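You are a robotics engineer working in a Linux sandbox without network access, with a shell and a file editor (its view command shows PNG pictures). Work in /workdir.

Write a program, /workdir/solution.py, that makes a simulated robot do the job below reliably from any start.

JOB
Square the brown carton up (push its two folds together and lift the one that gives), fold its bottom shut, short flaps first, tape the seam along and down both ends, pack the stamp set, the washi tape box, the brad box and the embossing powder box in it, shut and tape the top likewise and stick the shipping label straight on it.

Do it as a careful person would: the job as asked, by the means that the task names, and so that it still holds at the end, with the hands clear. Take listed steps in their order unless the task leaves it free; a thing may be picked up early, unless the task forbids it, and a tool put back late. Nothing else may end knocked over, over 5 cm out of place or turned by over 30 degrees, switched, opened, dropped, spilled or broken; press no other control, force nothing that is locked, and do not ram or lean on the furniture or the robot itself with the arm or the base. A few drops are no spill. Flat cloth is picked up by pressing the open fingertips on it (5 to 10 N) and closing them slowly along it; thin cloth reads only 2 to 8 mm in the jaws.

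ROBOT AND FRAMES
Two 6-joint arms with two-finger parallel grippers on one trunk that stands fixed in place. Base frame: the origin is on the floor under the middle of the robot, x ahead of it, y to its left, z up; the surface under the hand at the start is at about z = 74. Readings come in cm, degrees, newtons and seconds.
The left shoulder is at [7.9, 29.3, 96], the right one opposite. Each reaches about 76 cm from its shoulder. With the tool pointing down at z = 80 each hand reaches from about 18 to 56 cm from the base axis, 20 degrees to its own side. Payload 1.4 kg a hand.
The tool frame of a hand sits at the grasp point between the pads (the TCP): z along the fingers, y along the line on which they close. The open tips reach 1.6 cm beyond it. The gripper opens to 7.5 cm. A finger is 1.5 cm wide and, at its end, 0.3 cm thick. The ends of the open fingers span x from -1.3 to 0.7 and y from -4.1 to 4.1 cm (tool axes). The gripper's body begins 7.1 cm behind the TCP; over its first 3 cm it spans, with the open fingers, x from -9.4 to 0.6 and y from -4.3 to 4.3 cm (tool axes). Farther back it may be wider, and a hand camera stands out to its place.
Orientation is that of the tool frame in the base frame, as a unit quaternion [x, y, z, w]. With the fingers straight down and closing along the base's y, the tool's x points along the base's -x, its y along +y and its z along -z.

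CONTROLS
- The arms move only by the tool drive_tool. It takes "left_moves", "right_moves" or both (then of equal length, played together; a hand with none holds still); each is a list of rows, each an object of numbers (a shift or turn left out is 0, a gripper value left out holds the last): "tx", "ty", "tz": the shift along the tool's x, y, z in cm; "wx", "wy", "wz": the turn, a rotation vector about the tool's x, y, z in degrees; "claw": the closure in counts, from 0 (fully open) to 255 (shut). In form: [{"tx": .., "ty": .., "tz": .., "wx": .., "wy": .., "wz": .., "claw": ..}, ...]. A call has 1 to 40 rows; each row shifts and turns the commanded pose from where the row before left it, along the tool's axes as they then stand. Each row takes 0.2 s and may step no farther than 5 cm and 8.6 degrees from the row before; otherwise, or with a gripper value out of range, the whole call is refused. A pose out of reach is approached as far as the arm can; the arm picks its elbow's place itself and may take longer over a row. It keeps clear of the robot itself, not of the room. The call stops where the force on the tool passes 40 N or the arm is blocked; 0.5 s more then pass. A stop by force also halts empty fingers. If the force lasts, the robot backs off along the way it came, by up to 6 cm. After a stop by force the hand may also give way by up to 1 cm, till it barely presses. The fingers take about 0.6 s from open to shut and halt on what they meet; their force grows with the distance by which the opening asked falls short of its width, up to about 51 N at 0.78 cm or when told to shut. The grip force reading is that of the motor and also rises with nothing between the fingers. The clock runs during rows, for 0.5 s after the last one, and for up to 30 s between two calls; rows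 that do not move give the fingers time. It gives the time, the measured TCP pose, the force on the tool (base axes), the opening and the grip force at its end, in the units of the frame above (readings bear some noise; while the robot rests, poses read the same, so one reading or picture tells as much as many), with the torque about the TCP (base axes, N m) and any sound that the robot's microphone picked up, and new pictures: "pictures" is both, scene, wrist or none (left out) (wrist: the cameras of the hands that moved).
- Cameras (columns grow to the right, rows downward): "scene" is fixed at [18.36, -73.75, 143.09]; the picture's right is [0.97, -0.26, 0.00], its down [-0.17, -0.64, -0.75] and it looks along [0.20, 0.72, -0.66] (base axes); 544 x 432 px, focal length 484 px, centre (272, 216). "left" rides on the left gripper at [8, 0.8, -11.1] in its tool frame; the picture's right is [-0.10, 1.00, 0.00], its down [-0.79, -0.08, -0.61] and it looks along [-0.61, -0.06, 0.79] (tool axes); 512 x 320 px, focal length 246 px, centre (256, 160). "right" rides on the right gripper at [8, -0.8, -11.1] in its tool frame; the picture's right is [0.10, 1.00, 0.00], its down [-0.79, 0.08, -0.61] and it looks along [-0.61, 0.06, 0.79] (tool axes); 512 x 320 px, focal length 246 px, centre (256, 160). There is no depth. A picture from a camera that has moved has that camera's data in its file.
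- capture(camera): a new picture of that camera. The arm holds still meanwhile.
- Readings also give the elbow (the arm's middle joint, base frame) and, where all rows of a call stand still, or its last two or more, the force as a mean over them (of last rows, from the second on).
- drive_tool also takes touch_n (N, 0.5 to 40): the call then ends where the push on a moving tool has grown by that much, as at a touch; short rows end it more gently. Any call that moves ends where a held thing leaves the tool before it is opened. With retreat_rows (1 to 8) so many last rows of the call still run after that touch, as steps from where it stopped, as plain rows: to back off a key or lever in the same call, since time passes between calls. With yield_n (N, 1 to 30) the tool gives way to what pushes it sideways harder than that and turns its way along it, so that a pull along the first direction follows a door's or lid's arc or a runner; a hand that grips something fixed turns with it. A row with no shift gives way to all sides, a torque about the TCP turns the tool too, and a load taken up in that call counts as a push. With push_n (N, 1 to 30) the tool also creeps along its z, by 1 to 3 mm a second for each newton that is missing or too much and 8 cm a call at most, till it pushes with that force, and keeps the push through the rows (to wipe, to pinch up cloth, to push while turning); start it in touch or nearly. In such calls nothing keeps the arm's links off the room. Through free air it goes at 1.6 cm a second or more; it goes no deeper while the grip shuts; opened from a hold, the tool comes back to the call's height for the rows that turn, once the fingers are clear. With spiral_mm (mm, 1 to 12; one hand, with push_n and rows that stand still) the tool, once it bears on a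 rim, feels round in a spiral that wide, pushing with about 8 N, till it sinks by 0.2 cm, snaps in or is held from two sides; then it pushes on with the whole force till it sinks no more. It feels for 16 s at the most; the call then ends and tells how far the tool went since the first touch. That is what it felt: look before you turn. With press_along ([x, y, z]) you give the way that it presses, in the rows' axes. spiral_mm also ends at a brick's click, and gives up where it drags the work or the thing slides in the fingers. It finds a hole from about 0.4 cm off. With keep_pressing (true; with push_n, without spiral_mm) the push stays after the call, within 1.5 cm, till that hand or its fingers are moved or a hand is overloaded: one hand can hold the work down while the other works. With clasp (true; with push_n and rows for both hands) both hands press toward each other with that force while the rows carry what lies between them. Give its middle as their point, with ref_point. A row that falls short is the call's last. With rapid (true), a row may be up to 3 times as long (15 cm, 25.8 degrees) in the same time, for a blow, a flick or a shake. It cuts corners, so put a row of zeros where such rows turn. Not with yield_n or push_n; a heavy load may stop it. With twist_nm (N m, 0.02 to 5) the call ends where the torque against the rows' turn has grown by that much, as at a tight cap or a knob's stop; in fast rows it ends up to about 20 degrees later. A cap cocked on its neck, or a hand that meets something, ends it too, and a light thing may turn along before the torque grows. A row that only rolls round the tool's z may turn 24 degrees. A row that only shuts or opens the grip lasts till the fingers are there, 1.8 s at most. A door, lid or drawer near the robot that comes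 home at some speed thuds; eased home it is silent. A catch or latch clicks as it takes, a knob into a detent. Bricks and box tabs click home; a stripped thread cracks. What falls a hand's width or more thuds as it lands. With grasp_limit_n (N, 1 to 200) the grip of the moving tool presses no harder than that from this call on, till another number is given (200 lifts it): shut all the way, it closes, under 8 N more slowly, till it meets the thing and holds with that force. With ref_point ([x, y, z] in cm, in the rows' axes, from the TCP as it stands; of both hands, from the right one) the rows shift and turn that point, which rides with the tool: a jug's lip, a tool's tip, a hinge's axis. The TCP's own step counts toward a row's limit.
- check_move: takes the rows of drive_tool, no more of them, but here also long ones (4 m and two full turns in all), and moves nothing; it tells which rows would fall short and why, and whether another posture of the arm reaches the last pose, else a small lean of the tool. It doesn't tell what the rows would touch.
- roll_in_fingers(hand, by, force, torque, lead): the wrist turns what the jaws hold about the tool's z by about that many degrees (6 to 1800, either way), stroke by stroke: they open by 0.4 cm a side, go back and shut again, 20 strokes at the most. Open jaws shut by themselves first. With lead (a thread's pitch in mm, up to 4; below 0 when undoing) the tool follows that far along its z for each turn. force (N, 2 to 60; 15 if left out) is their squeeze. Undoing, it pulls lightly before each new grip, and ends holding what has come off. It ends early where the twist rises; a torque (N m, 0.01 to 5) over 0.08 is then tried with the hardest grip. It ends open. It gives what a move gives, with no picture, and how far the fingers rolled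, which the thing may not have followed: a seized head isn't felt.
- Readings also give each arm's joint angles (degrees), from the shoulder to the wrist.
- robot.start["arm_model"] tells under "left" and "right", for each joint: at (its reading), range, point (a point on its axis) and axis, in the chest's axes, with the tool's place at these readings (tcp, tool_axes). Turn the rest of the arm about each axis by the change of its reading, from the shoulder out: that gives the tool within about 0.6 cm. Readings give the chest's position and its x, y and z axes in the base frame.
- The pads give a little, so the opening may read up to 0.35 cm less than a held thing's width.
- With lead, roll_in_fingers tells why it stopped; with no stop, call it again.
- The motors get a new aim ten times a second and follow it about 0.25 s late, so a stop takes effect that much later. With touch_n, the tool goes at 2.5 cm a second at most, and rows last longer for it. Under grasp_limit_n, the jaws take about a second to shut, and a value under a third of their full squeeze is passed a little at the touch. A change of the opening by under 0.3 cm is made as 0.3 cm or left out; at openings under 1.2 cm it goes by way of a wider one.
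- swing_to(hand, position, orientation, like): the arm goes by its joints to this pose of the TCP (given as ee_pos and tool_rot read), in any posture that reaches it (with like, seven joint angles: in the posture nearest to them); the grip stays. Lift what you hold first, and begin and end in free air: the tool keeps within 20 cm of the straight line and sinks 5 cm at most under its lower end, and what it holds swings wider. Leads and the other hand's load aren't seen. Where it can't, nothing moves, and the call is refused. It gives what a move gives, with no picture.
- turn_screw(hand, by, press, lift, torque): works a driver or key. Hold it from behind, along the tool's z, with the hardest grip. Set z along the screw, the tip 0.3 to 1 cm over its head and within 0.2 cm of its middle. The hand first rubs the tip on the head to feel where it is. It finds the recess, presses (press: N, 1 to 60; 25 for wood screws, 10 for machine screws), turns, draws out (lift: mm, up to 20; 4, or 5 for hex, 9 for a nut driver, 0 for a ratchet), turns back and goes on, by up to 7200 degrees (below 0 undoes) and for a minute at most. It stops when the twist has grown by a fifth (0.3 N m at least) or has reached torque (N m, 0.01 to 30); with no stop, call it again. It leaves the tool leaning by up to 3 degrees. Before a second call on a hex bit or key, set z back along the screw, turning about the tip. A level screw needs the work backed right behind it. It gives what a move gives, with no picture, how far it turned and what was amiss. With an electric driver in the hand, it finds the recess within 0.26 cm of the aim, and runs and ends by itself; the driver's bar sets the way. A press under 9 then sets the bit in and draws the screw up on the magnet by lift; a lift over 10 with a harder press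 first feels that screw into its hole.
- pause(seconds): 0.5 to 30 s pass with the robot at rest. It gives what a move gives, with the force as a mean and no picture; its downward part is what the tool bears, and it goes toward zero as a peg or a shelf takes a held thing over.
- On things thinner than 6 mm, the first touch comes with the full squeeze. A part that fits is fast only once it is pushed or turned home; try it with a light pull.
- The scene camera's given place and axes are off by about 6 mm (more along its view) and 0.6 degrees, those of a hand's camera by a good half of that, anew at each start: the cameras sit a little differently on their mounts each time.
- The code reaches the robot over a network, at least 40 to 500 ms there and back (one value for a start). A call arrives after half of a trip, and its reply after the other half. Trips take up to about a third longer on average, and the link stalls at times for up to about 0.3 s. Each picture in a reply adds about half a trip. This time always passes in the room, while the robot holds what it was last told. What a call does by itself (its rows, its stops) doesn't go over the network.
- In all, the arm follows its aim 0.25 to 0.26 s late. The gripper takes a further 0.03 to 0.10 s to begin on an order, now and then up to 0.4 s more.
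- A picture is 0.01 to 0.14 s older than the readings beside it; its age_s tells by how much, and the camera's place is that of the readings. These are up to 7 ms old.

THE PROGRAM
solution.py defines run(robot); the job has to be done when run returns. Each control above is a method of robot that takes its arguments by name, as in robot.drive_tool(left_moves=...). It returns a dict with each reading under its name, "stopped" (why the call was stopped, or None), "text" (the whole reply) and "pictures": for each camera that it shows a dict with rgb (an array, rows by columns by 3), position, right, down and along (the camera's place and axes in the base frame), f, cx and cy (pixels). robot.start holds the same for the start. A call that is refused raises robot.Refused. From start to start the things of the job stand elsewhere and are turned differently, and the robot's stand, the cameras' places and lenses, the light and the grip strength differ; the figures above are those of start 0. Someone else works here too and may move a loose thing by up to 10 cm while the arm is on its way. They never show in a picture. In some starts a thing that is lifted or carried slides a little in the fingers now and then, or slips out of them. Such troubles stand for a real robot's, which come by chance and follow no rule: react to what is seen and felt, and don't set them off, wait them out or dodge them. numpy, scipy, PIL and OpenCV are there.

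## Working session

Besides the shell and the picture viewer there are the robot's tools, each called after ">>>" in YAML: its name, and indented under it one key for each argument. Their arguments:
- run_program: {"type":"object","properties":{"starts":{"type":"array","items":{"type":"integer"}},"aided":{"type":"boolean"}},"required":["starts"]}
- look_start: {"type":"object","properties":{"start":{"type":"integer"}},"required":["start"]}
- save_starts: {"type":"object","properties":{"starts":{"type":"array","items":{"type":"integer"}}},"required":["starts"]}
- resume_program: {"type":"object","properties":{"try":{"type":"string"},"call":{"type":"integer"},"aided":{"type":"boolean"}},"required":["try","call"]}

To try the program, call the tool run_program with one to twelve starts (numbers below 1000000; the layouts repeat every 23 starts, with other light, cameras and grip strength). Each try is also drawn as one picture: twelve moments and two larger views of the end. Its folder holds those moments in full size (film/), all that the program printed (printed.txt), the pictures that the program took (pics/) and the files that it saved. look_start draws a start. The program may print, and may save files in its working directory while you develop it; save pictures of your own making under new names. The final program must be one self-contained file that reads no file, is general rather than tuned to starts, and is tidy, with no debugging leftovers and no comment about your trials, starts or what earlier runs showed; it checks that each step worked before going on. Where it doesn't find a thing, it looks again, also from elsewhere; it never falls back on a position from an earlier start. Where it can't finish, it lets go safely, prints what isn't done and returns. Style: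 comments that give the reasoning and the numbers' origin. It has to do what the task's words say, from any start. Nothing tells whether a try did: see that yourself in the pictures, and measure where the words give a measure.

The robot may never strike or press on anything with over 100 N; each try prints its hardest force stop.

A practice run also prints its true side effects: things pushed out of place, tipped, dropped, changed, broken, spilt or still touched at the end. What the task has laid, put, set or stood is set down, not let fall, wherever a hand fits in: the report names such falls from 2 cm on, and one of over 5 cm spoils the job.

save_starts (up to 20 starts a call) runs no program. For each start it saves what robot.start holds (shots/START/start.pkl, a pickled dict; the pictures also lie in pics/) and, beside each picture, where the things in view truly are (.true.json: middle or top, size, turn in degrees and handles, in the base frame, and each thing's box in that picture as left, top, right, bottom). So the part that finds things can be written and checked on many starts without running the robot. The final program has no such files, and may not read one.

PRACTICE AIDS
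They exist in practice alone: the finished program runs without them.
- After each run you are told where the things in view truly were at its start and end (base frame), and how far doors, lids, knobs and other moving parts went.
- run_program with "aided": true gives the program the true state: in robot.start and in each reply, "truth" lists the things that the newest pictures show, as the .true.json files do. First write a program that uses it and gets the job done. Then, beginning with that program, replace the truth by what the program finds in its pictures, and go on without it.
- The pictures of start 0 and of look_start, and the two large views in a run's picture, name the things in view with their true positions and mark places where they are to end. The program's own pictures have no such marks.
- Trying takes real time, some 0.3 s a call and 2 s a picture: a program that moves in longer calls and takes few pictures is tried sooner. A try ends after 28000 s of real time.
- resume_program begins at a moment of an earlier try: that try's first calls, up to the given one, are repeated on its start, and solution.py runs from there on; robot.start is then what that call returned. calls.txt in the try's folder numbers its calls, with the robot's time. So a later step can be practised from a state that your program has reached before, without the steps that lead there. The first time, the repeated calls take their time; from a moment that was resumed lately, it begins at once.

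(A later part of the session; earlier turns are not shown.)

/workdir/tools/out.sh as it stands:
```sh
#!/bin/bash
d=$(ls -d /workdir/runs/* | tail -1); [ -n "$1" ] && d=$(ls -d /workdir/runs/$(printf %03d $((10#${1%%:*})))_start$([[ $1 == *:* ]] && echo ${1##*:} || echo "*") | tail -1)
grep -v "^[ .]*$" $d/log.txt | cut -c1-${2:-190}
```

>>> run_program:
  starts: [5,15,0,1,3,8,14,16]
  aided: true

```text
start 5: the program ran to its end; ended at 714 s after 404 calls; force stops 0; side effects: tape gun was pushed out of place; picture: runs/099_start5/film.png
truly, at the start (base frame, cm): brown carton middle [42.5, -20.8, 74.2], turned -90.0 degrees; stamp set middle [40.9, -5.5, 75.5], turned 5.0 degrees; brown carton inside top [38.3, -20.8, 81.3], turned -90.0 degrees; washi tape box middle [37.2, 6.5, 75.9], turned 82.0 degrees; brad box middle [60.1, -11.7, 75.2], turned 122.0 degrees; embossing powder box middle [51.8, 6.2, 75.7], turned 171.0 degrees; shipping label middle [61.0, 1.2, 81.5], turned -90.0 degrees; brown carton back bottom flap middle [34.1, -34.7, 75.1], turned to 0.0 degrees (shut 90.0, open 0.0); brown carton back wall middle [42.5, -34.7, 75.1], turned to 178.0 degrees (shut 90.0, open 0.0); brown carton front bottom flap middle [34.1, -20.8, 74.2], turned to 0.0 degrees (shut 90.0, open 0.0); brown carton left bottom flap middle [34.5, -17.7, 74.8], turned to 0.0 degrees (shut 90.0, open 0.0); brown carton left wall middle [42.5, -17.7, 74.8], turned to 2.0 degrees (shut 90.0, open 0.0); brown carton back top flap middle [50.9, -34.7, 75.1], turned to 0.0 degrees (shut 90.0, open 0.0); brown carton front top flap middle [50.9, -20.8, 74.2], turned to 0.0 degrees (shut 90.0, open 0.0); brown carton left top flap middle [50.5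, -17.7, 74.8], turned to 0.0 degrees (shut 90.0, open 0.0); red tape gun middle [47.4, -56.9, 76.9], turned 10.0 degrees
truly, at the end (base frame, cm): brown carton middle [38.2, -20.9, 74.2], turned -93.0 degrees; stamp set middle [40.9, -5.5, 75.5], turned 5.0 degrees; brown carton inside top [34.0, -20.7, 81.3], turned -93.0 degrees; washi tape box middle [37.2, 6.5, 75.9], turned 82.0 degrees; brad box middle [60.1, -11.7, 75.2], turned 122.0 degrees; embossing powder box middle [51.8, 6.2, 75.7], turned 171.0 degrees; shipping label middle [61.0, 1.2, 81.5], turned -90.0 degrees; brown carton left wall middle [38.4, -17.9, 74.8], turned to 2.0 degrees (shut 90.0, open 0.0); brown carton back wall middle [37.4, -34.9, 75.1], turned to 178.0 degrees (shut 90.0, open 0.0); brown carton left bottom flap middle [30.4, -17.5, 74.8], turned to 0.0 degrees (shut 90.0, open 0.0); brown carton back bottom flap middle [29.0, -34.4, 75.1], turned to 0.0 degrees (shut 90.0, open 0.0); brown carton back top flap middle [45.8, -35.4, 75.1], turned to 0.0 degrees (shut 90.0, open 0.0); brown carton left top flap middle [46.4, -18.4, 74.8], turned to 0.0 degrees (shut 90.0, open 0.0); brown carton front bottom flap middle [29.9, -20.4, 74.2], turned to 0.1 degrees (shut 90.0, open 0.0); brown carton front top flap middle [46.6, -21.4, 74.2], turned to 0.0 degrees (shut 90.0, open 0.0); red tape gun middle [47.1, -63.5, 76.9], turned 21.0 degrees
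truly, parts that move: brown carton back bottom flap turns from 90 (shut) to 0 (open) degrees: 0 at the start, 0 to 0 on the way, 0 at the end; brown carton back wall turns from 90 (shut) to 0 (open) degrees: 178 at the start, 178 to 178 on the way, 178 at the end; brown carton front bottom flap turns from 90 (shut) to 0 (open) degrees: 0 at the start, 0 to 0.1 on the way, 0.1 at the end; brown carton left bottom flap turns from 90 (shut) to 0 (open) degrees: 0 at the start, 0 to 0 on the way, 0 at the end; brown carton left wall turns from 90 (shut) to 0 (open) degrees: 2 at the start, 2 to 2 on the way, 2 at the end; brown carton back top flap turns from 90 (shut) to 0 (open) degrees: 0 at the start, 0 to 0 on the way, 0 at the end; brown carton front top flap turns from 90 (shut) to 0 (open) degrees: 0 at the start, 0 to 0.1 on the way, 0 at the end; brown carton left top flap turns from 90 (shut) to 0 (open) degrees: 0 at the start, 0 to 0 on the way, 0 at the end
recover in square # 176
recover in square # 289
FAILED 2 le("the carton does not stay square")
<run_path>.Trouble: the carton does not stay square

start 15: the program ran to its end; ended at 200 s after 98 calls; force stops 0; side effects: tape gun was pushed out of place; picture: runs/099_start15/film.png
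truly, at the start (base frame, cm): brown carton middle [47.5, -0.7, 74.2], turned -90.0 degrees; stamp set middle [43.6, 15.5, 75.5], turned 111.0 degrees; brown carton inside top [43.3, -0.7, 81.3], turned -90.0 degrees; washi tape box middle [35.9, 25.4, 75.9], turned 179.0 degrees; brad box middle [66.9, 7.2, 75.2], turned 60.0 degrees; embossing powder box middle [46.1, 27.5, 75.7], turned 161.0 degrees; shipping label middle [66.0, 21.3, 81.5], turned -90.0 degrees; brown carton back bottom flap middle [39.1, -14.7, 75.1], turned to 0.0 degrees (shut 90.0, open 0.0); brown carton front bottom flap middle [39.1, -0.7, 74.2], turned to 0.0 degrees (shut 90.0, open 0.0); brown carton back wall middle [47.5, -14.7, 75.1], turned to 178.0 degrees (shut 90.0, open 0.0); brown carton left bottom flap middle [39.5, 2.3, 74.8], turned to 0.0 degrees (shut 90.0, open 0.0); brown carton left wall middle [47.5, 2.3, 74.8], turned to 2.0 degrees (shut 90.0, open 0.0); brown carton back top flap middle [55.9, -14.7, 75.1], turned to 0.0 degrees (shut 90.0, open 0.0); brown carton front top flap middle [55.9, -0.7, 74.2], turned to 0.0 degrees (shut 90.0, open 0.0); brown carton left top flap middle [55.5, 2.3, 74.8], turned to 0.0 degrees (shut 90.0, open 0.0); red tape gun middle [52.4, -36.8, 76.9], turned 10.0 degrees
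truly, at the end (base frame, cm): brown carton middle [47.3, -2.1, 74.2], turned -92.0 degrees; stamp set middle [43.6, 15.5, 75.5], turned 111.0 degrees; washi tape box middle [35.9, 25.4, 75.9], turned 179.0 degrees; brad box middle [66.9, 7.2, 75.2], turned 60.0 degrees; embossing powder box middle [46.1, 27.5, 75.7], turned 161.0 degrees; shipping label middle [66.0, 21.3, 81.5], turned -90.0 degrees; brown carton back bottom flap middle [38.9, -3.6, 88.4], turned to 0.0 degrees (shut 90.0, open 0.0); brown carton back wall middle [47.3, -3.9, 88.4], turned to 97.5 degrees (shut 90.0, open 0.0); brown carton right bottom flap middle [38.9, -12.8, 81.3], turned to -0.0 degrees (shut 90.0, open 0.0); brown carton back top flap middle [55.6, -4.2, 88.4], turned to 0.0 degrees (shut 90.0, open 0.0); brown carton right wall middle [46.9, -13.2, 81.3], turned to 82.5 degrees (shut 90.0, open 0.0); brown carton left bottom flap middle [39.7, 7.5, 81.3], turned to 0.0 degrees (shut 90.0, open 0.0); brown carton right top flap middle [54.9, -13.5, 81.3], turned to 0.0 degrees (shut 90.0, open 0.0); brown carton left wall middle [47.7, 7.2, 81.3], turned to 82.5 degrees (shut 90.0, open 0.0); brown carton front bottom flap middle [39.0, -1.8, 74.2], turned to 0.4 degrees (shut 90.0, open 0.0); brown carton left top flap middle [55.7, 6.9, 81.3], turned to 0.0 degrees (shut 90.0, open 0.0)
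truly, parts that move: brown carton back bottom flap turns from 90 (shut) to 0 (open) degrees: 0 at the start, 0 to 0 on the way, 0 at the end; brown carton front bottom flap turns from 90 (shut) to 0 (open) degrees: 0 at the start, 0 to 0.4 on the way, 0.4 at the end; brown carton back wall turns from 90 (shut) to 0 (open) degrees: 178 at the start, 45 to 178 on the way, 97.5 at the end; brown carton left bottom flap turns from 90 (shut) to 0 (open) degrees: 0 at the start, 0 to 0 on the way, 0 at the end; brown carton left wall turns from 90 (shut) to 0 (open) degrees: 2 at the start, 2 to 135 on the way, 82.5 at the end; brown carton back top flap turns from 90 (shut) to 0 (open) degrees: 0 at the start, 0 to 0 on the way, 0 at the end; brown carton front top flap turns from 90 (shut) to 0 (open) degrees: 0 at the start, 0 to 0.4 on the way, 0.4 at the end; brown carton left top flap turns from 90 (shut) to 0 (open) degrees: 0 at the start, 0 to 0 on the way, 0 at the end

start 0: the program ran to its end; ended at 253 s after 121 calls; force stops 0; side effects: none; picture: runs/099_start0/film.png
truly, at the start (base frame, cm): brown carton middle [32.0, -8.2, 74.2], turned -81.0 degrees; stamp set middle [30.0, 6.8, 75.5], turned 0.0 degrees; brown carton inside top [27.8, -8.9, 81.3], turned -81.0 degrees; washi tape box middle [29.7, 13.8, 75.9], turned -170.0 degrees; brad box middle [50.7, 0.7, 75.2], turned -5.0 degrees; embossing powder box middle [44.0, 10.8, 75.7], turned 153.0 degrees; shipping label middle [56.9, 12.6, 81.5], turned -93.0 degrees; brown carton left wall middle [31.5, -5.3, 74.8], turned to 2.0 degrees (shut 90.0, open 0.0); brown carton back wall middle [34.3, -22.0, 75.1], turned to 178.0 degrees (shut 90.0, open 0.0); brown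 carton front bottom flap middle [23.7, -9.6, 74.2], turned to 0.0 degrees (shut 90.0, open 0.0); brown carton left bottom flap middle [23.6, -6.6, 74.8], turned to 0.0 degrees (shut 90.0, open 0.0); brown carton back bottom flap middle [26.0, -23.4, 75.1], turned to 0.0 degrees (shut 90.0, open 0.0); brown carton front top flap middle [40.3, -6.9, 74.2], turned to 0.0 degrees (shut 90.0, open 0.0); brown carton left top flap middle [39.4, -4.0, 74.8], turned to 0.0 degrees (shut 90.0, open 0.0); brown carton right wall middle [34.8, -25.0, 74.4], turned to 2.0 degrees (shut 90.0, open 0.0); brown carton back top flap middle [42.6, -20.7, 75.1], turned to 0.0 degrees (shut 90.0, open 0.0)
truly, at the end (base frame, cm): brown carton middle [36.6, -12.5, 74.2], turned -90.0 degrees; stamp set middle [30.0, 6.8, 75.5], turned 0.0 degrees; washi tape box middle [29.7, 13.8, 75.9], turned -170.0 degrees; brad box middle [51.8, 0.6, 75.2], turned 8.0 degrees; embossing powder box middle [44.0, 10.8, 75.7], turned 153.0 degrees; shipping label middle [56.9, 12.6, 81.5], turned -93.0 degrees; brown carton back bottom flap middle [28.2, -12.1, 88.5], turned to 0.0 degrees (shut 90.0, open 0.0); brown carton back wall middle [36.6, -12.1, 88.5], turned to 88.4 degrees (shut 90.0, open 0.0); brown carton right bottom flap middle [28.6, -22.5, 81.4], turned to 0.1 degrees (shut 90.0, open 0.0); brown carton back top flap middle [45.0, -12.0, 88.6], turned to -0.4 degrees (shut 90.0, open 0.0); brown carton right wall middle [36.6, -22.5, 81.4], turned to 91.6 degrees (shut 90.0, open 0.0); brown carton left wall middle [36.5, -2.1, 81.4], turned to 91.6 degrees (shut 90.0, open 0.0); brown carton left bottom flap middle [28.5, -2.2, 81.4], turned to 0.0 degrees (shut 90.0, open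 0.0); brown carton right top flap middle [44.6, -22.4, 81.4], turned to 0.0 degrees (shut 90.0, open 0.0); brown carton left top flap middle [44.5, -2.1, 81.4], turned to 1.4 degrees (shut 90.0, open 0.0); brown carton front bottom flap middle [28.2, -12.5, 74.2], turned to 0.2 degrees (shut 90.0, open 0.0)
truly, parts that move: brown carton left wall turns from 90 (shut) to 0 (open) degrees: 2 at the start, 2 to 135 on the way, 91.6 at the end; brown carton back wall turns from 90 (shut) to 0 (open) degrees: 178 at the start, 45 to 178 on the way, 88.4 at the end; brown carton front bottom flap turns from 90 (shut) to 0 (open) degrees: 0 at the start, 0 to 0.2 on the way, 0.2 at the end; brown carton left bottom flap turns from 90 (shut) to 0 (open) degrees: 0 at the start, 0 to 0 on the way, 0 at the end; brown carton back bottom flap turns from 90 (shut) to 0 (open) degrees: 0 at the start, 0 to 0 on the way, 0 at the end; brown carton front top flap turns from 90 (shut) to 0 (open) degrees: 0 at the start, 0 to 0.1 on the way, 0.1 at the end; brown carton left top flap turns from 90 (shut) to 0 (open) degrees: 0 at the start, 0 to 2.7 on the way, 1.4 at the end; brown carton right wall turns from 90 (shut) to 0 (open) degrees: 2 at the start, 2 to 135 on the way, 91.6 at the end

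start 1: the program ran to its end; ended at 312 s after 137 calls; force stops 0; side effects: tape gun was pushed out of place; picture: runs/099_start1/film.png
truly, at the start (base frame, cm): brown carton middle [38.0, -20.5, 74.2], turned -72.0 degrees; stamp set middle [32.2, -0.2, 75.5], turned 12.0 degrees; brown carton inside top [34.0, -21.8, 81.3], turned -72.0 degrees; washi tape box middle [27.1, 8.6, 75.9], turned -94.0 degrees; brad box middle [42.7, 0.9, 75.2], turned 5.0 degrees; embossing powder box middle [33.9, 9.1, 75.7], turned -98.0 degrees; shipping label middle [51.1, 5.9, 81.5], turned -92.0 degrees; brown carton left bottom flap middle [29.4, -20.1, 74.8], turned to 0.0 degrees (shut 90.0, open 0.0); brown carton front bottom flap middle [30.0, -23.1, 74.2], turned to 0.0 degrees (shut 90.0, open 0.0); brown carton left wall middle [37.1, -17.7, 74.8], turned to 2.0 degrees (shut 90.0, open 0.0); brown carton back bottom flap middle [34.3, -36.4, 75.1], turned to 0.0 degrees (shut 90.0, open 0.0); brown carton left top flap middle [44.7, -15.2, 74.8], turned to 0.0 degrees (shut 90.0, open 0.0); brown carton back wall middle [42.2, -33.9, 75.1], turned to 178.0 degrees (shut 90.0, open 0.0); brown carton front top flap middle [46.0, -18.0, 74.2], turned to 0.0 degrees (shut 90.0, open 0.0); brown carton right bottom flap middle [35.6, -39.2, 74.4], turned to -0.0 degrees (shut 90.0, open 0.0); label feeder middle [53.7, 5.8, 77.7], turned -92.0 degrees
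truly, at the end (base frame, cm): brown carton middle [38.0, -21.4, 74.2], turned -88.0 degrees; stamp set middle [32.2, -0.2, 75.5], turned 12.0 degrees; washi tape box middle [27.1, 8.6, 75.9], turned -94.0 degrees; brad box middle [42.7, 0.9, 75.2], turned 5.0 degrees; embossing powder box middle [33.9, 9.1, 75.7], turned -98.0 degrees; shipping label middle [51.1, 5.9, 81.5], turned -92.0 degrees; brown carton back wall middle [38.0, -21.0, 88.5], turned to 88.3 degrees (shut 90.0, open 0.0); brown carton back bottom flap middle [29.6, -21.3, 88.5], turned to 0.1 degrees (shut 90.0, open 0.0); brown carton left wall middle [37.6, -11.0, 81.4], turned to 91.7 degrees (shut 90.0, open 0.0); brown carton left bottom flap middle [29.6, -11.3, 81.4], turned to 0.0 degrees (shut 90.0, open 0.0); brown carton back top flap middle [46.4, -20.7, 88.5], turned to 0.1 degrees (shut 90.0, open 0.0); brown carton left top flap middle [45.6, -10.7, 81.4], turned to 0.0 degrees (shut 90.0, open 0.0); brown carton right bottom flap middle [30.4, -31.7, 81.4], turned to 0.0 degrees (shut 90.0, open 0.0); brown carton right wall middle [38.4, -31.4, 81.4], turned to 91.7 degrees (shut 90.0, open 0.0); brown carton right top flap middle [46.3, -31.1, 81.4], turned to -0.0 degrees (shut 90.0, open 0.0); brown carton front bottom flap middle [29.6, -21.7, 74.2], turned to 0.5 degrees (shut 90.0, open 0.0)
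truly, parts that move: brown carton left bottom flap turns from 90 (shut) to 0 (open) degrees: 0 at the start, 0 to 0 on the way, 0 at the end; brown carton front bottom flap turns from 90 (shut) to 0 (open) degrees: 0 at the start, 0 to 0.5 on the way, 0.5 at the end; brown carton left wall turns from 90 (shut) to 0 (open) degrees: 2 at the start, 2 to 135 on the way, 91.7 at the end; brown carton back bottom flap turns from 90 (shut) to 0 (open) degrees: 0 at the start, 0 to 0.1 on the way, 0.1 at the end; brown carton left top flap turns from 90 (shut) to 0 (open) degrees: 0 at the start, 0 to 0 on the way, 0 at the end; brown carton back wall turns from 90 (shut) to 0 (open) degrees: 178 at the start, 45 to 178 on the way, 88.3 at the end; brown carton front top flap turns from 90 (shut) to 0 (open) degrees: 0 at the start, 0 to 0 on the way, 0 at the end; brown carton right bottom flap turns from 90 (shut) to 0 (open) degrees: -0 at the start, -0 to 0.1 on the way, 0 at the end
recover in square # 102

start 3: the program ran to its end; ended at 275 s after 137 calls; force stops 0; side effects: tape gun was pushed out of place; order box is still touched; order box right is still touched; picture: runs/099_start3/film.png
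truly, at the start (base frame, cm): brown carton middle [29.2, -9.0, 74.2], turned -62.0 degrees; stamp set middle [21.7, 10.6, 75.5], turned 174.0 degrees; brown carton inside top [25.5, -10.9, 81.3], turned -62.0 degrees; washi tape box middle [38.9, 10.9, 75.9], turned -1.0 degrees; brad box middle [45.0, -2.9, 75.2], turned 77.0 degrees; embossing powder box middle [22.3, 19.9, 75.7], turned 160.0 degrees; shipping label middle [51.9, 16.1, 81.5], turned -87.0 degrees; brown carton back wall middle [35.7, -21.4, 75.1], turned to 178.0 degrees (shut 90.0, open 0.0); brown carton back top flap middle [43.1, -17.5, 75.1], turned to 0.0 degrees (shut 90.0, open 0.0); brown carton back bottom flap middle [28.3, -25.3, 75.1], turned to 0.0 degrees (shut 90.0, open 0.0); brown carton front top flap middle [36.6, -5.1, 74.2], turned to 0.0 degrees (shut 90.0, open 0.0); brown carton left wall middle [27.8, -6.3, 74.8], turned to 2.0 degrees (shut 90.0, open 0.0); brown carton left top flap middle [34.9, -2.6, 74.8], turned to 0.0 degrees (shut 90.0, open 0.0); brown carton front bottom flap middle [21.8, -12.9, 74.2], turned to 0.0 degrees (shut 90.0, open 0.0); brown carton left bottom flap middle [20.7, -10.0, 74.8], turned to 0.0 degrees (shut 90.0, open 0.0); red tape gun middle [37.4, -41.9, 76.9], turned 10.0 degrees
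truly, at the end (base frame, cm): brown carton middle [32.9, -10.3, 74.2], turned -87.0 degrees; stamp set middle [21.7, 10.6, 75.5], turned 174.0 degrees; brown carton inside top [28.7, -10.5, 81.4], turned -87.0 degrees; washi tape box middle [38.9, 10.9, 75.9], turned -1.0 degrees; brad box middle [50.2, 0.4, 75.2], turned 78.0 degrees; embossing powder box middle [22.3, 19.9, 75.7], turned 160.0 degrees; shipping label middle [51.9, 16.1, 81.5], turned -87.0 degrees; brown carton left wall middle [32.8, -7.3, 74.8], turned to 2.0 degrees (shut 90.0, open 0.0); brown carton left bottom flap middle [24.8, -7.7, 74.8], turned to 0.0 degrees (shut 90.0, open 0.0); brown carton right wall middle [33.8, -27.3, 74.4], turned to 2.0 degrees (shut 90.0, open 0.0); brown carton right bottom flap middle [25.8, -27.7, 74.4], turned to 0.0 degrees (shut 90.0, open 0.0); brown carton back wall middle [33.6, -24.3, 75.1], turned to 178.0 degrees (shut 90.0, open 0.0); brown carton front bottom flap middle [24.5, -10.7, 74.2], turned to 0.1 degrees (shut 90.0, open 0.0); brown carton back bottom flap middle [25.3, -24.7, 75.1], turned to 0.0 degrees (shut 90.0, open 0.0); brown carton left top flap middle [40.7, -6.9, 74.8], turned to 0.0 degrees (shut 90.0, open 0.0); brown carton right top flap middle [41.8, -26.9, 74.4], turned to 0.0 degrees (shut 90.0, open 0.0)
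truly, parts that move: brown carton back wall turns from 90 (shut) to 0 (open) degrees: 178 at the start, 178 to 178 on the way, 178 at the end; brown carton back top flap turns from 90 (shut) to 0 (open) degrees: 0 at the start, 0 to 0 on the way, 0 at the end; brown carton back bottom flap turns from 90 (shut) to 0 (open) degrees: 0 at the start, 0 to 0 on the way, 0 at the end; brown carton front top flap turns from 90 (shut) to 0 (open) degrees: 0 at the start, 0 to 0.1 on the way, 0.1 at the end; brown carton left wall turns from 90 (shut) to 0 (open) degrees: 2 at the start, 2 to 2 on the way, 2 at the end; brown carton left top flap turns from 90 (shut) to 0 (open) degrees: 0 at the start, 0 to 0 on the way, 0 at the end; brown carton front bottom flap turns from 90 (shut) to 0 (open) degrees: 0 at the start, 0 to 0.1 on the way, 0.1 at the end; brown carton left bottom flap turns from 90 (shut) to 0 (open) degrees: 0 at the start, 0 to 0 on the way, 0 at the end
recover in square # 72
recover in square # 112
FAILED 2 (reply["stopped"] or "a pose is out of reach")
<run_path>.Stopped: a pose is out of reach

start 8: the program ran to its end; ended at 248 s after 114 calls; force stops 0; side effects: tape gun was pushed out of place; picture: runs/099_start8/film.png
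truly, at the start (base frame, cm): brown carton middle [45.9, -22.0, 74.2], turned -80.0 degrees; stamp set middle [48.3, -5.4, 75.5], turned 163.0 degrees; brown carton inside top [41.8, -22.7, 81.3], turned -80.0 degrees; washi tape box middle [40.6, 3.5, 75.9], turned -34.0 degrees; brad box middle [57.2, -4.2, 75.2], turned 96.0 degrees; embossing powder box middle [52.8, 5.7, 75.7], turned -22.0 degrees; shipping label middle [65.8, 2.5, 81.5], turned -93.0 degrees; brown carton left bottom flap middle [37.6, -20.4, 74.8], turned to 0.0 degrees (shut 90.0, open 0.0); brown carton front bottom flap middle [37.7, -23.4, 74.2], turned to 0.0 degrees (shut 90.0, open 0.0); brown carton left wall middle [45.4, -19.0, 74.8], turned to 2.0 degrees (shut 90.0, open 0.0); brown carton back bottom flap middle [40.0, -37.2, 75.1], turned to 0.0 degrees (shut 90.0, open 0.0); brown carton right bottom flap middle [40.9, -40.1, 74.4], turned to -0.0 degrees (shut 90.0, open 0.0); brown carton back wall middle [48.3, -35.8, 75.1], turned to 178.0 degrees (shut 90.0, open 0.0); brown carton left top flap middle [53.3, -17.7, 74.8], turned to 0.0 degrees (shut 90.0, open 0.0); brown carton front top flap middle [54.2, -20.6, 74.2], turned to 0.0 degrees (shut 90.0, open 0.0); brown carton right wall middle [48.8, -38.8, 74.4], turned to 2.0 degrees (shut 90.0, open 0.0)
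truly, at the end (base frame, cm): brown carton middle [41.9, -21.7, 74.2], turned -100.0 degrees; stamp set middle [48.3, -5.4, 75.5], turned 163.0 degrees; washi tape box middle [40.6, 3.5, 75.9], turned -34.0 degrees; brad box middle [57.2, -4.2, 75.2], turned 96.0 degrees; embossing powder box middle [52.8, 5.7, 75.7], turned -22.0 degrees; shipping label middle [65.8, 2.5, 81.5], turned -93.0 degrees; brown carton back bottom flap middle [33.3, -22.2, 88.5], turned to -1.3 degrees (shut 90.0, open 0.0); brown carton back wall middle [41.6, -23.6, 88.4], turned to 97.9 degrees (shut 90.0, open 0.0); brown carton right bottom flap middle [32.1, -31.3, 81.3], turned to -0.0 degrees (shut 90.0, open 0.0); brown carton right wall middle [40.0, -32.7, 81.3], turned to 82.1 degrees (shut 90.0, open 0.0); brown carton left bottom flap middle [35.6, -11.3, 81.3], turned to 1.4 degrees (shut 90.0, open 0.0); brown carton back top flap middle [49.8, -25.0, 88.4], turned to 0.0 degrees (shut 90.0, open 0.0); brown carton left wall middle [43.5, -12.6, 81.3], turned to 82.1 degrees (shut 90.0, open 0.0); brown carton right top flap middle [47.9, -34.0, 81.3], turned to -0.0 degrees (shut 90.0, open 0.0); brown carton left top flap middle [51.3, -14.0, 81.3], turned to 0.0 degrees (shut 90.0, open 0.0); brown carton front bottom flap middle [33.6, -20.3, 74.2], turned to 0.2 degrees (shut 90.0, open 0.0)
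truly, parts that move: brown carton left bottom flap turns from 90 (shut) to 0 (open) degrees: 0 at the start, 0 to 5.1 on the way, 1.4 at the end; brown carton front bottom flap turns from 90 (shut) to 0 (open) degrees: 0 at the start, 0 to 0.2 on the way, 0.2 at the end; brown carton left wall turns from 90 (shut) to 0 (open) degrees: 2 at the start, 2 to 135 on the way, 82.1 at the end; brown carton back bottom flap turns from 90 (shut) to 0 (open) degrees: 0 at the start, -1.9 to 0 on the way, -1.3 at the end; brown carton right bottom flap turns from 90 (shut) to 0 (open) degrees: -0 at the start, -0 to -0 on the way, -0 at the end; brown carton back wall turns from 90 (shut) to 0 (open) degrees: 178 at the start, 45 to 178 on the way, 97.9 at the end; brown carton left top flap turns from 90 (shut) to 0 (open) degrees: 0 at the start, 0 to 0 on the way, 0 at the end; brown carton front top flap turns from 90 (shut) to 0 (open) degrees: 0 at the start, 0 to 0 on the way, 0 at the end

start 14: the program ran to its end; ended at 213 s after 101 calls; force stops 0; side effects: tape gun was pushed out of place; picture: runs/099_start14/film.png
truly, at the start (base frame, cm): brown carton middle [45.3, -21.1, 74.2], turned -90.0 degrees; stamp set middle [35.0, -3.2, 75.5], turned 0.0 degrees; brown carton inside top [41.0, -21.1, 81.3], turned -90.0 degrees; washi tape box middle [37.3, 5.2, 75.9], turned 71.0 degrees; brad box middle [44.5, -1.6, 75.2], turned 92.0 degrees; embossing powder box middle [46.5, 5.3, 75.7], turned 0.0 degrees; shipping label middle [61.0, 1.3, 81.5], turned -90.0 degrees; brown carton back bottom flap middle [36.9, -35.1, 75.1], turned to 0.0 degrees (shut 90.0, open 0.0); brown carton front bottom flap middle [36.9, -21.1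, 74.2], turned to 0.0 degrees (shut 90.0, open 0.0); brown carton left bottom flap middle [37.3, -18.1, 74.8], turned to 0.0 degrees (shut 90.0, open 0.0); brown carton back wall middle [45.3, -35.1, 75.1], turned to 178.0 degrees (shut 90.0, open 0.0); brown carton left wall middle [45.3, -18.1, 74.8], turned to 2.0 degrees (shut 90.0, open 0.0); brown carton back top flap middle [53.6, -35.1, 75.1], turned to 0.0 degrees (shut 90.0, open 0.0); brown carton front top flap middle [53.6, -21.1, 74.2], turned to 0.0 degrees (shut 90.0, open 0.0); brown carton left top flap middle [53.3, -18.1, 74.8], turned to 0.0 degrees (shut 90.0, open 0.0); red tape gun middle [47.4, -56.8, 76.9], turned 10.0 degrees
truly, at the end (base frame, cm): brown carton middle [45.2, -23.2, 74.2], turned -91.0 degrees; stamp set middle [35.0, -3.2, 75.5], turned 0.0 degrees; washi tape box middle [37.3, 5.2, 75.9], turned 71.0 degrees; brad box middle [44.5, -1.6, 75.2], turned 92.0 degrees; embossing powder box middle [46.5, 5.3, 75.7], turned 0.0 degrees; shipping label middle [61.0, 1.3, 81.5], turned -90.0 degrees; brown carton back bottom flap middle [36.9, -22.7, 88.6], turned to -1.3 degrees (shut 90.0, open 0.0); brown carton back wall middle [45.2, -22.8, 88.5], turned to 88.5 degrees (shut 90.0, open 0.0); brown carton right bottom flap middle [37.1, -33.1, 81.4], turned to 0.0 degrees (shut 90.0, open 0.0); brown carton right wall middle [45.1, -33.2, 81.4], turned to 91.5 degrees (shut 90.0, open 0.0); brown carton back top flap middle [53.6, -22.9, 88.5], turned to 0.0 degrees (shut 90.0, open 0.0); brown carton right top flap middle [53.1, -33.3, 81.4], turned to -0.0 degrees (shut 90.0, open 0.0); brown carton left bottom flap middle [37.4, -12.8, 81.4], turned to 1.4 degrees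 (shut 90.0, open 0.0); brown carton front bottom flap middle [36.9, -23.1, 74.2], turned to 0.1 degrees (shut 90.0, open 0.0); brown carton left wall middle [45.4, -12.8, 81.4], turned to 91.5 degrees (shut 90.0, open 0.0); brown carton left top flap middle [53.3, -12.9, 81.4], turned to 0.0 degrees (shut 90.0, open 0.0)
truly, parts that move: brown carton back bottom flap turns from 90 (shut) to 0 (open) degrees: 0 at the start, -2.3 to 0 on the way, -1.3 at the end; brown carton front bottom flap turns from 90 (shut) to 0 (open) degrees: 0 at the start, 0 to 0.1 on the way, 0.1 at the end; brown carton left bottom flap turns from 90 (shut) to 0 (open) degrees: 0 at the start, 0 to 5.6 on the way, 1.4 at the end; brown carton back wall turns from 90 (shut) to 0 (open) degrees: 178 at the start, 45 to 178 on the way, 88.5 at the end; brown carton left wall turns from 90 (shut) to 0 (open) degrees: 2 at the start, 2 to 135 on the way, 91.5 at the end; brown carton back top flap turns from 90 (shut) to 0 (open) degrees: 0 at the start, 0 to 0 on the way, 0 at the end; brown carton front top flap turns from 90 (shut) to 0 (open) degrees: 0 at the start, 0 to 0.1 on the way, 0.1 at the end; brown carton left top flap turns from 90 (shut) to 0 (open) degrees: 0 at the start, 0 to 0 on the way, 0 at the end

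start 16: the program ran to its end; ended at 240 s after 98 calls; force stops 0; side effects: tape gun was pushed out of place; picture: runs/099_start16/film.png
truly, at the start (base frame, cm): brown carton middle [48.6, -15.3, 74.2], turned -118.0 degrees; stamp set middle [40.2, 1.9, 75.5], turned -114.0 degrees; brown carton inside top [44.8, -13.3, 81.3], turned -118.0 degrees; washi tape box middle [37.3, 11.6, 75.9], turned 2.0 degrees; brad box middle [53.1, 1.6, 75.2], turned -144.0 degrees; embossing powder box middle [52.2, 10.7, 75.7], turned -10.0 degrees; shipping label middle [64.6, 6.6, 81.5], turned -85.0 degrees; brown carton back bottom flap middle [34.6, -23.8, 75.1], turned to 0.0 degrees (shut 90.0, open 0.0); brown carton right bottom flap middle [33.6, -26.6, 74.4], turned to -0.0 degrees (shut 90.0, open 0.0); brown carton front bottom flap middle [41.1, -11.4, 74.2], turned to 0.0 degrees (shut 90.0, open 0.0); brown carton left bottom flap middle [42.9, -8.9, 74.8], turned to 0.0 degrees (shut 90.0, open 0.0); brown carton back wall middle [42.1, -27.7, 75.1], turned to 178.0 degrees (shut 90.0, open 0.0); brown carton right wall middle [40.6, -30.4, 74.4], turned to 2.0 degrees (shut 90.0, open 0.0); brown carton left wall middle [50.0, -12.6, 74.8], turned to 2.0 degrees (shut 90.0, open 0.0); brown carton back top flap middle [49.5, -31.6, 75.1], turned to 0.0 degrees (shut 90.0, open 0.0); brown carton right top flap middle [47.7, -34.1, 74.4], turned to -0.0 degrees (shut 90.0, open 0.0)
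truly, at the end (base frame, cm): brown carton middle [48.3, -16.9, 74.2], turned -117.0 degrees; stamp set middle [40.2, 1.9, 75.5], turned -114.0 degrees; washi tape box middle [37.3, 11.6, 75.9], turned 2.0 degrees; brad box middle [53.1, 1.6, 75.2], turned -144.0 degrees; embossing powder box middle [52.2, 10.7, 75.7], turned -10.0 degrees; shipping label middle [64.6, 6.6, 81.5], turned -85.0 degrees; brown carton back bottom flap middle [40.0, -14.8, 88.5], turned to -0.6 degrees (shut 90.0, open 0.0); brown carton left bottom flap middle [45.3, -5.1, 81.3], turned to 1.4 degrees (shut 90.0, open 0.0); brown carton right bottom flap middle [36.1, -23.2, 81.3], turned to -0.0 degrees (shut 90.0, open 0.0); brown carton back wall middle [47.4, -18.6, 88.4], turned to 97.5 degrees (shut 90.0, open 0.0); brown carton right wall middle [43.2, -26.8, 81.3], turned to 82.5 degrees (shut 90.0, open 0.0); brown carton left wall middle [52.5, -8.7, 81.3], turned to 82.5 degrees (shut 90.0, open 0.0); brown carton back top flap middle [54.9, -22.4, 88.4], turned to 0.0 degrees (shut 90.0, open 0.0); brown carton front bottom flap middle [40.8, -13.2, 74.2], turned to 0.0 degrees (shut 90.0, open 0.0); brown carton right top flap middle [50.4, -30.5, 81.3], turned to -0.0 degrees (shut 90.0, open 0.0); brown carton left top flap middle [59.6, -12.3, 81.3], turned to 0.0 degrees (shut 90.0, open 0.0)
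truly, parts that move: brown carton back bottom flap turns from 90 (shut) to 0 (open) degrees: 0 at the start, -0.6 to 0 on the way, -0.6 at the end; brown carton right bottom flap turns from 90 (shut) to 0 (open) degrees: -0 at the start, -0 to -0 on the way, -0 at the end; brown carton front bottom flap turns from 90 (shut) to 0 (open) degrees: 0 at the start, 0 to 0.1 on the way, 0 at the end; brown carton left bottom flap turns from 90 (shut) to 0 (open) degrees: 0 at the start, 0 to 3.3 on the way, 1.4 at the end; brown carton back wall turns from 90 (shut) to 0 (open) degrees: 178 at the start, 45 to 178 on the way, 97.5 at the end; brown carton right wall turns from 90 (shut) to 0 (open) degrees: 2 at the start, 2 to 135 on the way, 82.5 at the end; brown carton left wall turns from 90 (shut) to 0 (open) degrees: 2 at the start, 2 to 135 on the way, 82.5 at the end; brown carton back top flap turns from 90 (shut) to 0 (open) degrees: 0 at the start, 0 to 0 on the way, 0 at the end
```

```bash
cd /workdir; for s in 5 15 0 1 3 8 14 16; do echo "== $s"; tools/out.sh 099:$s 150 | sed -n '/MARK staged/,$p' | sed 's/\[0.0 0.0 0.0 0.0\]//; s/ b:.*//' | grep -v '^#[0-9]* \(lift\|up\|over\)'; done
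```

```text
== 5
   real 18 s cpu 1 MARK staged 68 t 141.7
#73 watch C(43.2,-27.7,-0.0 s2) 0.45  true(42.5,-27.8,74.6,-0.0) s2
#89 watch C(39.7,-28.0,-4.0 s2) 0.45  true(41.0,-27.8,74.6,8.6) s2
#105 watch C(39.2,-27.8,-1.5 s2) 0.4  true(40.6,-27.8,74.6,10.8) s2
#119 watch C(39.1,-27.8,-1.5 s2) 0.42  true(40.6,-27.8,74.6,10.8) s2
#134 watch C(39.0,-27.9,-2.2 s2) 0.38  true(40.5,-27.8,74.6,11.1) s2
#150 watch C(39.1,-28.0,-2.7 s2) 0.43  true(40.6,-27.8,74.6,10.5) s2
#165 watch C(39.0,-27.8,-3.0 s2) 0.41  true(40.6,-27.8,74.6,10.5) s2
Trying again: the carton does not stay square
#184 watch C(39.1,-27.9,-3.5 s2) 0.47  true(40.6,-27.8,74.6,10.5) s2
#201 watch C(39.1,-27.8,-2.5 s2) 0.47  true(40.6,-27.8,74.6,10.5) s2
#217 watch C(38.9,-28.0,-3.6 s2) 0.43  true(40.6,-27.8,74.6,10.8) s2
#233 watch C(39.1,-27.7,-2.7 s2) 0.36  true(40.6,-27.8,74.6,10.8) s2
#248 watch C(39.1,-27.9,-2.7 s2) 0.42  true(40.6,-27.9,74.6,10.9) s2
#262 watch C(38.8,-27.8,-2.9 s2) 0.45  true(40.5,-27.9,74.6,11.1) s2
#278 watch C(38.8,-27.9,-3.1 s2) 0.4  true(40.6,-27.9,74.6,10.9) s2
Trying again: the carton does not stay square
#297 watch C(38.9,-28.0,-3.0 s2) 0.4  true(40.5,-27.9,74.6,11.1) s2
#313 watch C(39.0,-27.9,-2.8 s2) 0.4  true(40.5,-27.8,74.6,11.4) s2
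#328 watch C(38.9,-28.0,-3.1 s2) 0.36  true(40.5,-27.8,74.6,11.4) s2
#344 watch C(38.9,-28.1,-3.2 s2) 0.36  true(40.5,-27.8,74.6,11.4) s2
#360 watch C(38.9,-28.0,-2.9 s2) 0.36  true(40.5,-27.8,74.6,11.6) s2
#375 watch C(38.8,-27.8,-3.0 s2) 0.39  true(40.5,-27.8,74.6,11.6) s2
#390 watch C(38.8,-27.9,-3.6 s2) 0.35  true(40.5,-27.8,74.6,11.6) s2
Traceback (most recent call last):
  File "solution.py", line 2592, in run
    main(b)
    ~~~~^^^
  File "solution.py", line 2644, in main
    steps(b,'square')
    ~~~~~^^^^^^^^^^^^
  File "solution.py", line 2640, in steps
    t=time.time(); c=time.process_time(); b.retry(step,TIMES); b.done+=1; print('   real %.0f s cpu %.0f'%(time.time()-t,time.process_time()-c),end=' 
                                          ~~~~~~~^^^^^^^^^^^^
  File "solution.py", line 2500, in retry
    return step()
  File "solution.py", line 1462, in square_up
    raise Trouble("the carton does not stay square")
<run_path>.Trouble: the carton does not stay square
== 15
   real 16 s cpu 1 MARK staged 68 t 137.3
#73 watch C(46.9,-8.0,-0.1 s2) 0.41  true(47.5,-7.8,74.6,-0.0) s2
#83 touch [-0.4 -1.2 -0.0] [0.3 -0.3 0.0] [-0.0 -0.0 -0.5] [-0.0 -1.0 -0.1] 
#84 touch [-0.0 -1.2 -0.2] [-0.0 -1.3 -0.1] 34.1 
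#98 watch C(46.7,-3.2,-2.5 s82) 0.43  true(47.3,-3.0,81.3,-2.2) s82
   real 77 s cpu 26 MARK square 98 t 199.7
== 0
   real 21 s cpu 1 MARK staged 75 t 160.0
#80 watch C(32.7,-15.4,9.9 s2) 0.37  true(33.1,-15.2,74.6,9.5) s2
#96 watch C(36.2,-18.8,-0.0 s2) 0.32  true(36.8,-18.5,74.6,-0.3) s2
#96 followed brad  [51.4 0.4 8.7] 
#106 touch [-0.1 -0.6 0.0] [-0.1 -0.0 0.2] [0.0 0.0 0.0] [-0.0 -0.7 1.1] 
#107 touch [-0.0 -0.6 0.3] [-0.0 -0.7 1.2] 34.1 
#121 watch C(36.0,-12.6,1.0 s95) 0.3  true(36.5,-12.3,81.4,0.3) s92
   real 133 s cpu 34 MARK square 121 t 252.0
== 1
   real 16 s cpu 1 MARK staged 67 t 147.6
#72 watch C(39.6,-27.2,18.1 s2) 0.42  true(40.2,-27.2,74.6,17.7) s2
#87 watch C(38.7,-25.2,3.2 s2) 0.41  true(39.2,-25.2,74.6,3.1) s2
#97 touch [-0.2 -0.7 -0.1] [-0.2 -0.1 0.1] [-0.0 -0.0 -0.3] [0.0 -0.8 0.3] 
#98 touch [0.0 -0.8 -0.0] [0.0 -0.9 0.4] 34.1 
   >>#102 ['stopped in row 7 (left hand): the arm was blocked (hand on something outside); the commanded pose is now the measured one']
Trying again: stopped in row 7 (left hand): the arm was blocked (hand on something outside); the commanded pose is now the measured one
#112 watch C(38.8,-26.2,2.8 s2) 0.41  true(39.2,-26.2,74.6,2.9) s2
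#122 touch [-0.2 0.1 -0.0] [-0.1 0.1 0.1] [-0.0 -0.0 -0.3] [-0.0 0.1 0.4] 
#123 touch [-0.0 0.1 -0.0] [-0.0 0.2 0.6] 33.8 
#137 watch C(37.7,-20.7,2.2 s89) 0.35  true(38.0,-21.2,81.4,2.2) s92
   real 181 s cpu 55 MARK square 137 t 310.4
== 3
   real 18 s cpu 1 MARK staged 67 t 131.8
#72 watch C(32.0,-15.2,27.2 s2) 0.38  
Trying again: no room at the carton's folds
#78 pull brad  [44.5 -3.2 -103.9] ([5.2 3.0 0.0] left (25 0 -90)) 2.0 
#89 watch C(32.1,-15.2,27.6 s2) 0.45  true(32.5,-15.2,74.6,27.6) s2
#102 watch C(32.7,-16.1,2.6 s2) 0.39  true(34.8,-15.1,74.6,14.3) s2
#109 touch [0.0 -0.6 0.0] [-0.2 -0.1 0.1] [-0.0 -0.0 -0.4] [0.0 -0.7 0.3] 
#110 touch [0.0 -0.7 -0.1] [0.0 -0.8 0.4] 34.1 
   >>#112 ["right hand out of reach, approached as far as the arm can: row 5 (row 5: the arm would meet the robot's body; short by 0.4 cm and 1.0 degr
Trying again: a pose is out of reach
#124 watch C(32.5,-16.6,2.8 s2) 0.4  true(33.2,-16.5,74.6,3.1) s2
#131 touch [-0.3 -0.8 -0.0] [-0.1 -0.1 0.1] [-0.0 -0.0 -0.4] [0.0 -1.0 0.2] 
#132 touch [0.0 -0.8 -0.1] [0.0 -1.0 0.3] 34.2 
   >>#134 ["right hand out of reach, approached as far as the arm can: row 5 (row 5: the arm would meet the robot's body; short by 0.8 cm and 2.0 degr
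, line 1461, in square_up
    self.square()
    ~~~~~~~~~~~^^
  File "solution.py", line 1499, in square
    self.move({arm: aim(arm, shear, push, 0, 0, 7) for arm, push in zip(self.arms, pushes)}, step=0.4)
    ~~~~~~~~~^^^^^^^^^^^^^^^^^^^^^^^^^^^^^^^^^^^^^^^^^^^^^^^^^^^^^^^^^^^^^^^^^^^^^^^^^^^^^^^^^^^^^^^^^
  File "solution.py", line 408, in move
    self.send(commands, claws, **options)
    ~~~~~~~~~^^^^^^^^^^^^^^^^^^^^^^^^^^^^
  File "solution.py", line 357, in send
    self.play(poses, claws, **options)
    ~~~~~~~~~^^^^^^^^^^^^^^^^^^^^^^^^^
  File "solution.py", line 384, in play
    raise Stopped(reply["stopped"] or "a pose is out of reach")
<run_path>.Stopped: a pose is out of reach
== 8
   real 18 s cpu 1 MARK staged 70 t 151.4
#75 watch C(46.7,-28.8,9.8 s2) 0.38  true(47.1,-28.9,74.6,9.7) s2
#90 watch C(41.2,-26.6,-9.0 s2) 0.36  true(41.1,-26.8,74.6,-9.5) s2
#99 touch [-0.8 -1.3 -0.0] [0.5 -0.3 0.0] [-0.0 -0.0 -0.2] [-0.2 -1.2 -0.1] 
#100 touch [-0.2 -1.5 0.1] [-0.2 -1.4 -0.1] 34.0 
#114 watch C(41.4,-22.8,-8.7 s84) 0.31  true(41.8,-22.7,81.3,-9.9) s82
   real 137 s cpu 35 MARK square 114 t 247.2
== 14
   real 17 s cpu 1 MARK staged 71 t 145.0
#76 watch C(45.2,-28.6,-0.4 s2) 0.41  true(45.3,-28.1,74.6,-0.0) s2
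#86 touch [-0.7 -1.5 0.0] [0.6 -0.3 0.0] [-0.0 -0.0 -0.3] [-0.0 -1.4 0.0] 
#87 touch [-0.0 -1.5 0.0] [-0.0 -1.6 0.1] 34.1 
#101 watch C(45.1,-23.5,-0.6 s92) 0.36  true(45.2,-23.0,81.4,-0.8) s92
   real 117 s cpu 27 MARK square 101 t 212.6
== 16
   real 18 s cpu 1 MARK staged 70 t 165.8
#75 watch C(45.5,-21.3,-28.3 s2) 0.4  true(45.3,-21.5,74.6,-27.8) s2
#83 touch [-0.8 -0.9 0.1] [-0.1 -0.1 0.0] [-0.0 -0.0 -0.1] [-0.5 -0.9 0.2] 
#84 touch [-0.5 -1.0 0.2] [-0.5 -1.0 0.2] 34.0 
#98 watch C(47.9,-17.6,-26.2 s84) 0.46  true(47.9,-17.8,81.3,-27.2) s82
   real 119 s cpu 27 MARK square 98 t 239.0
```

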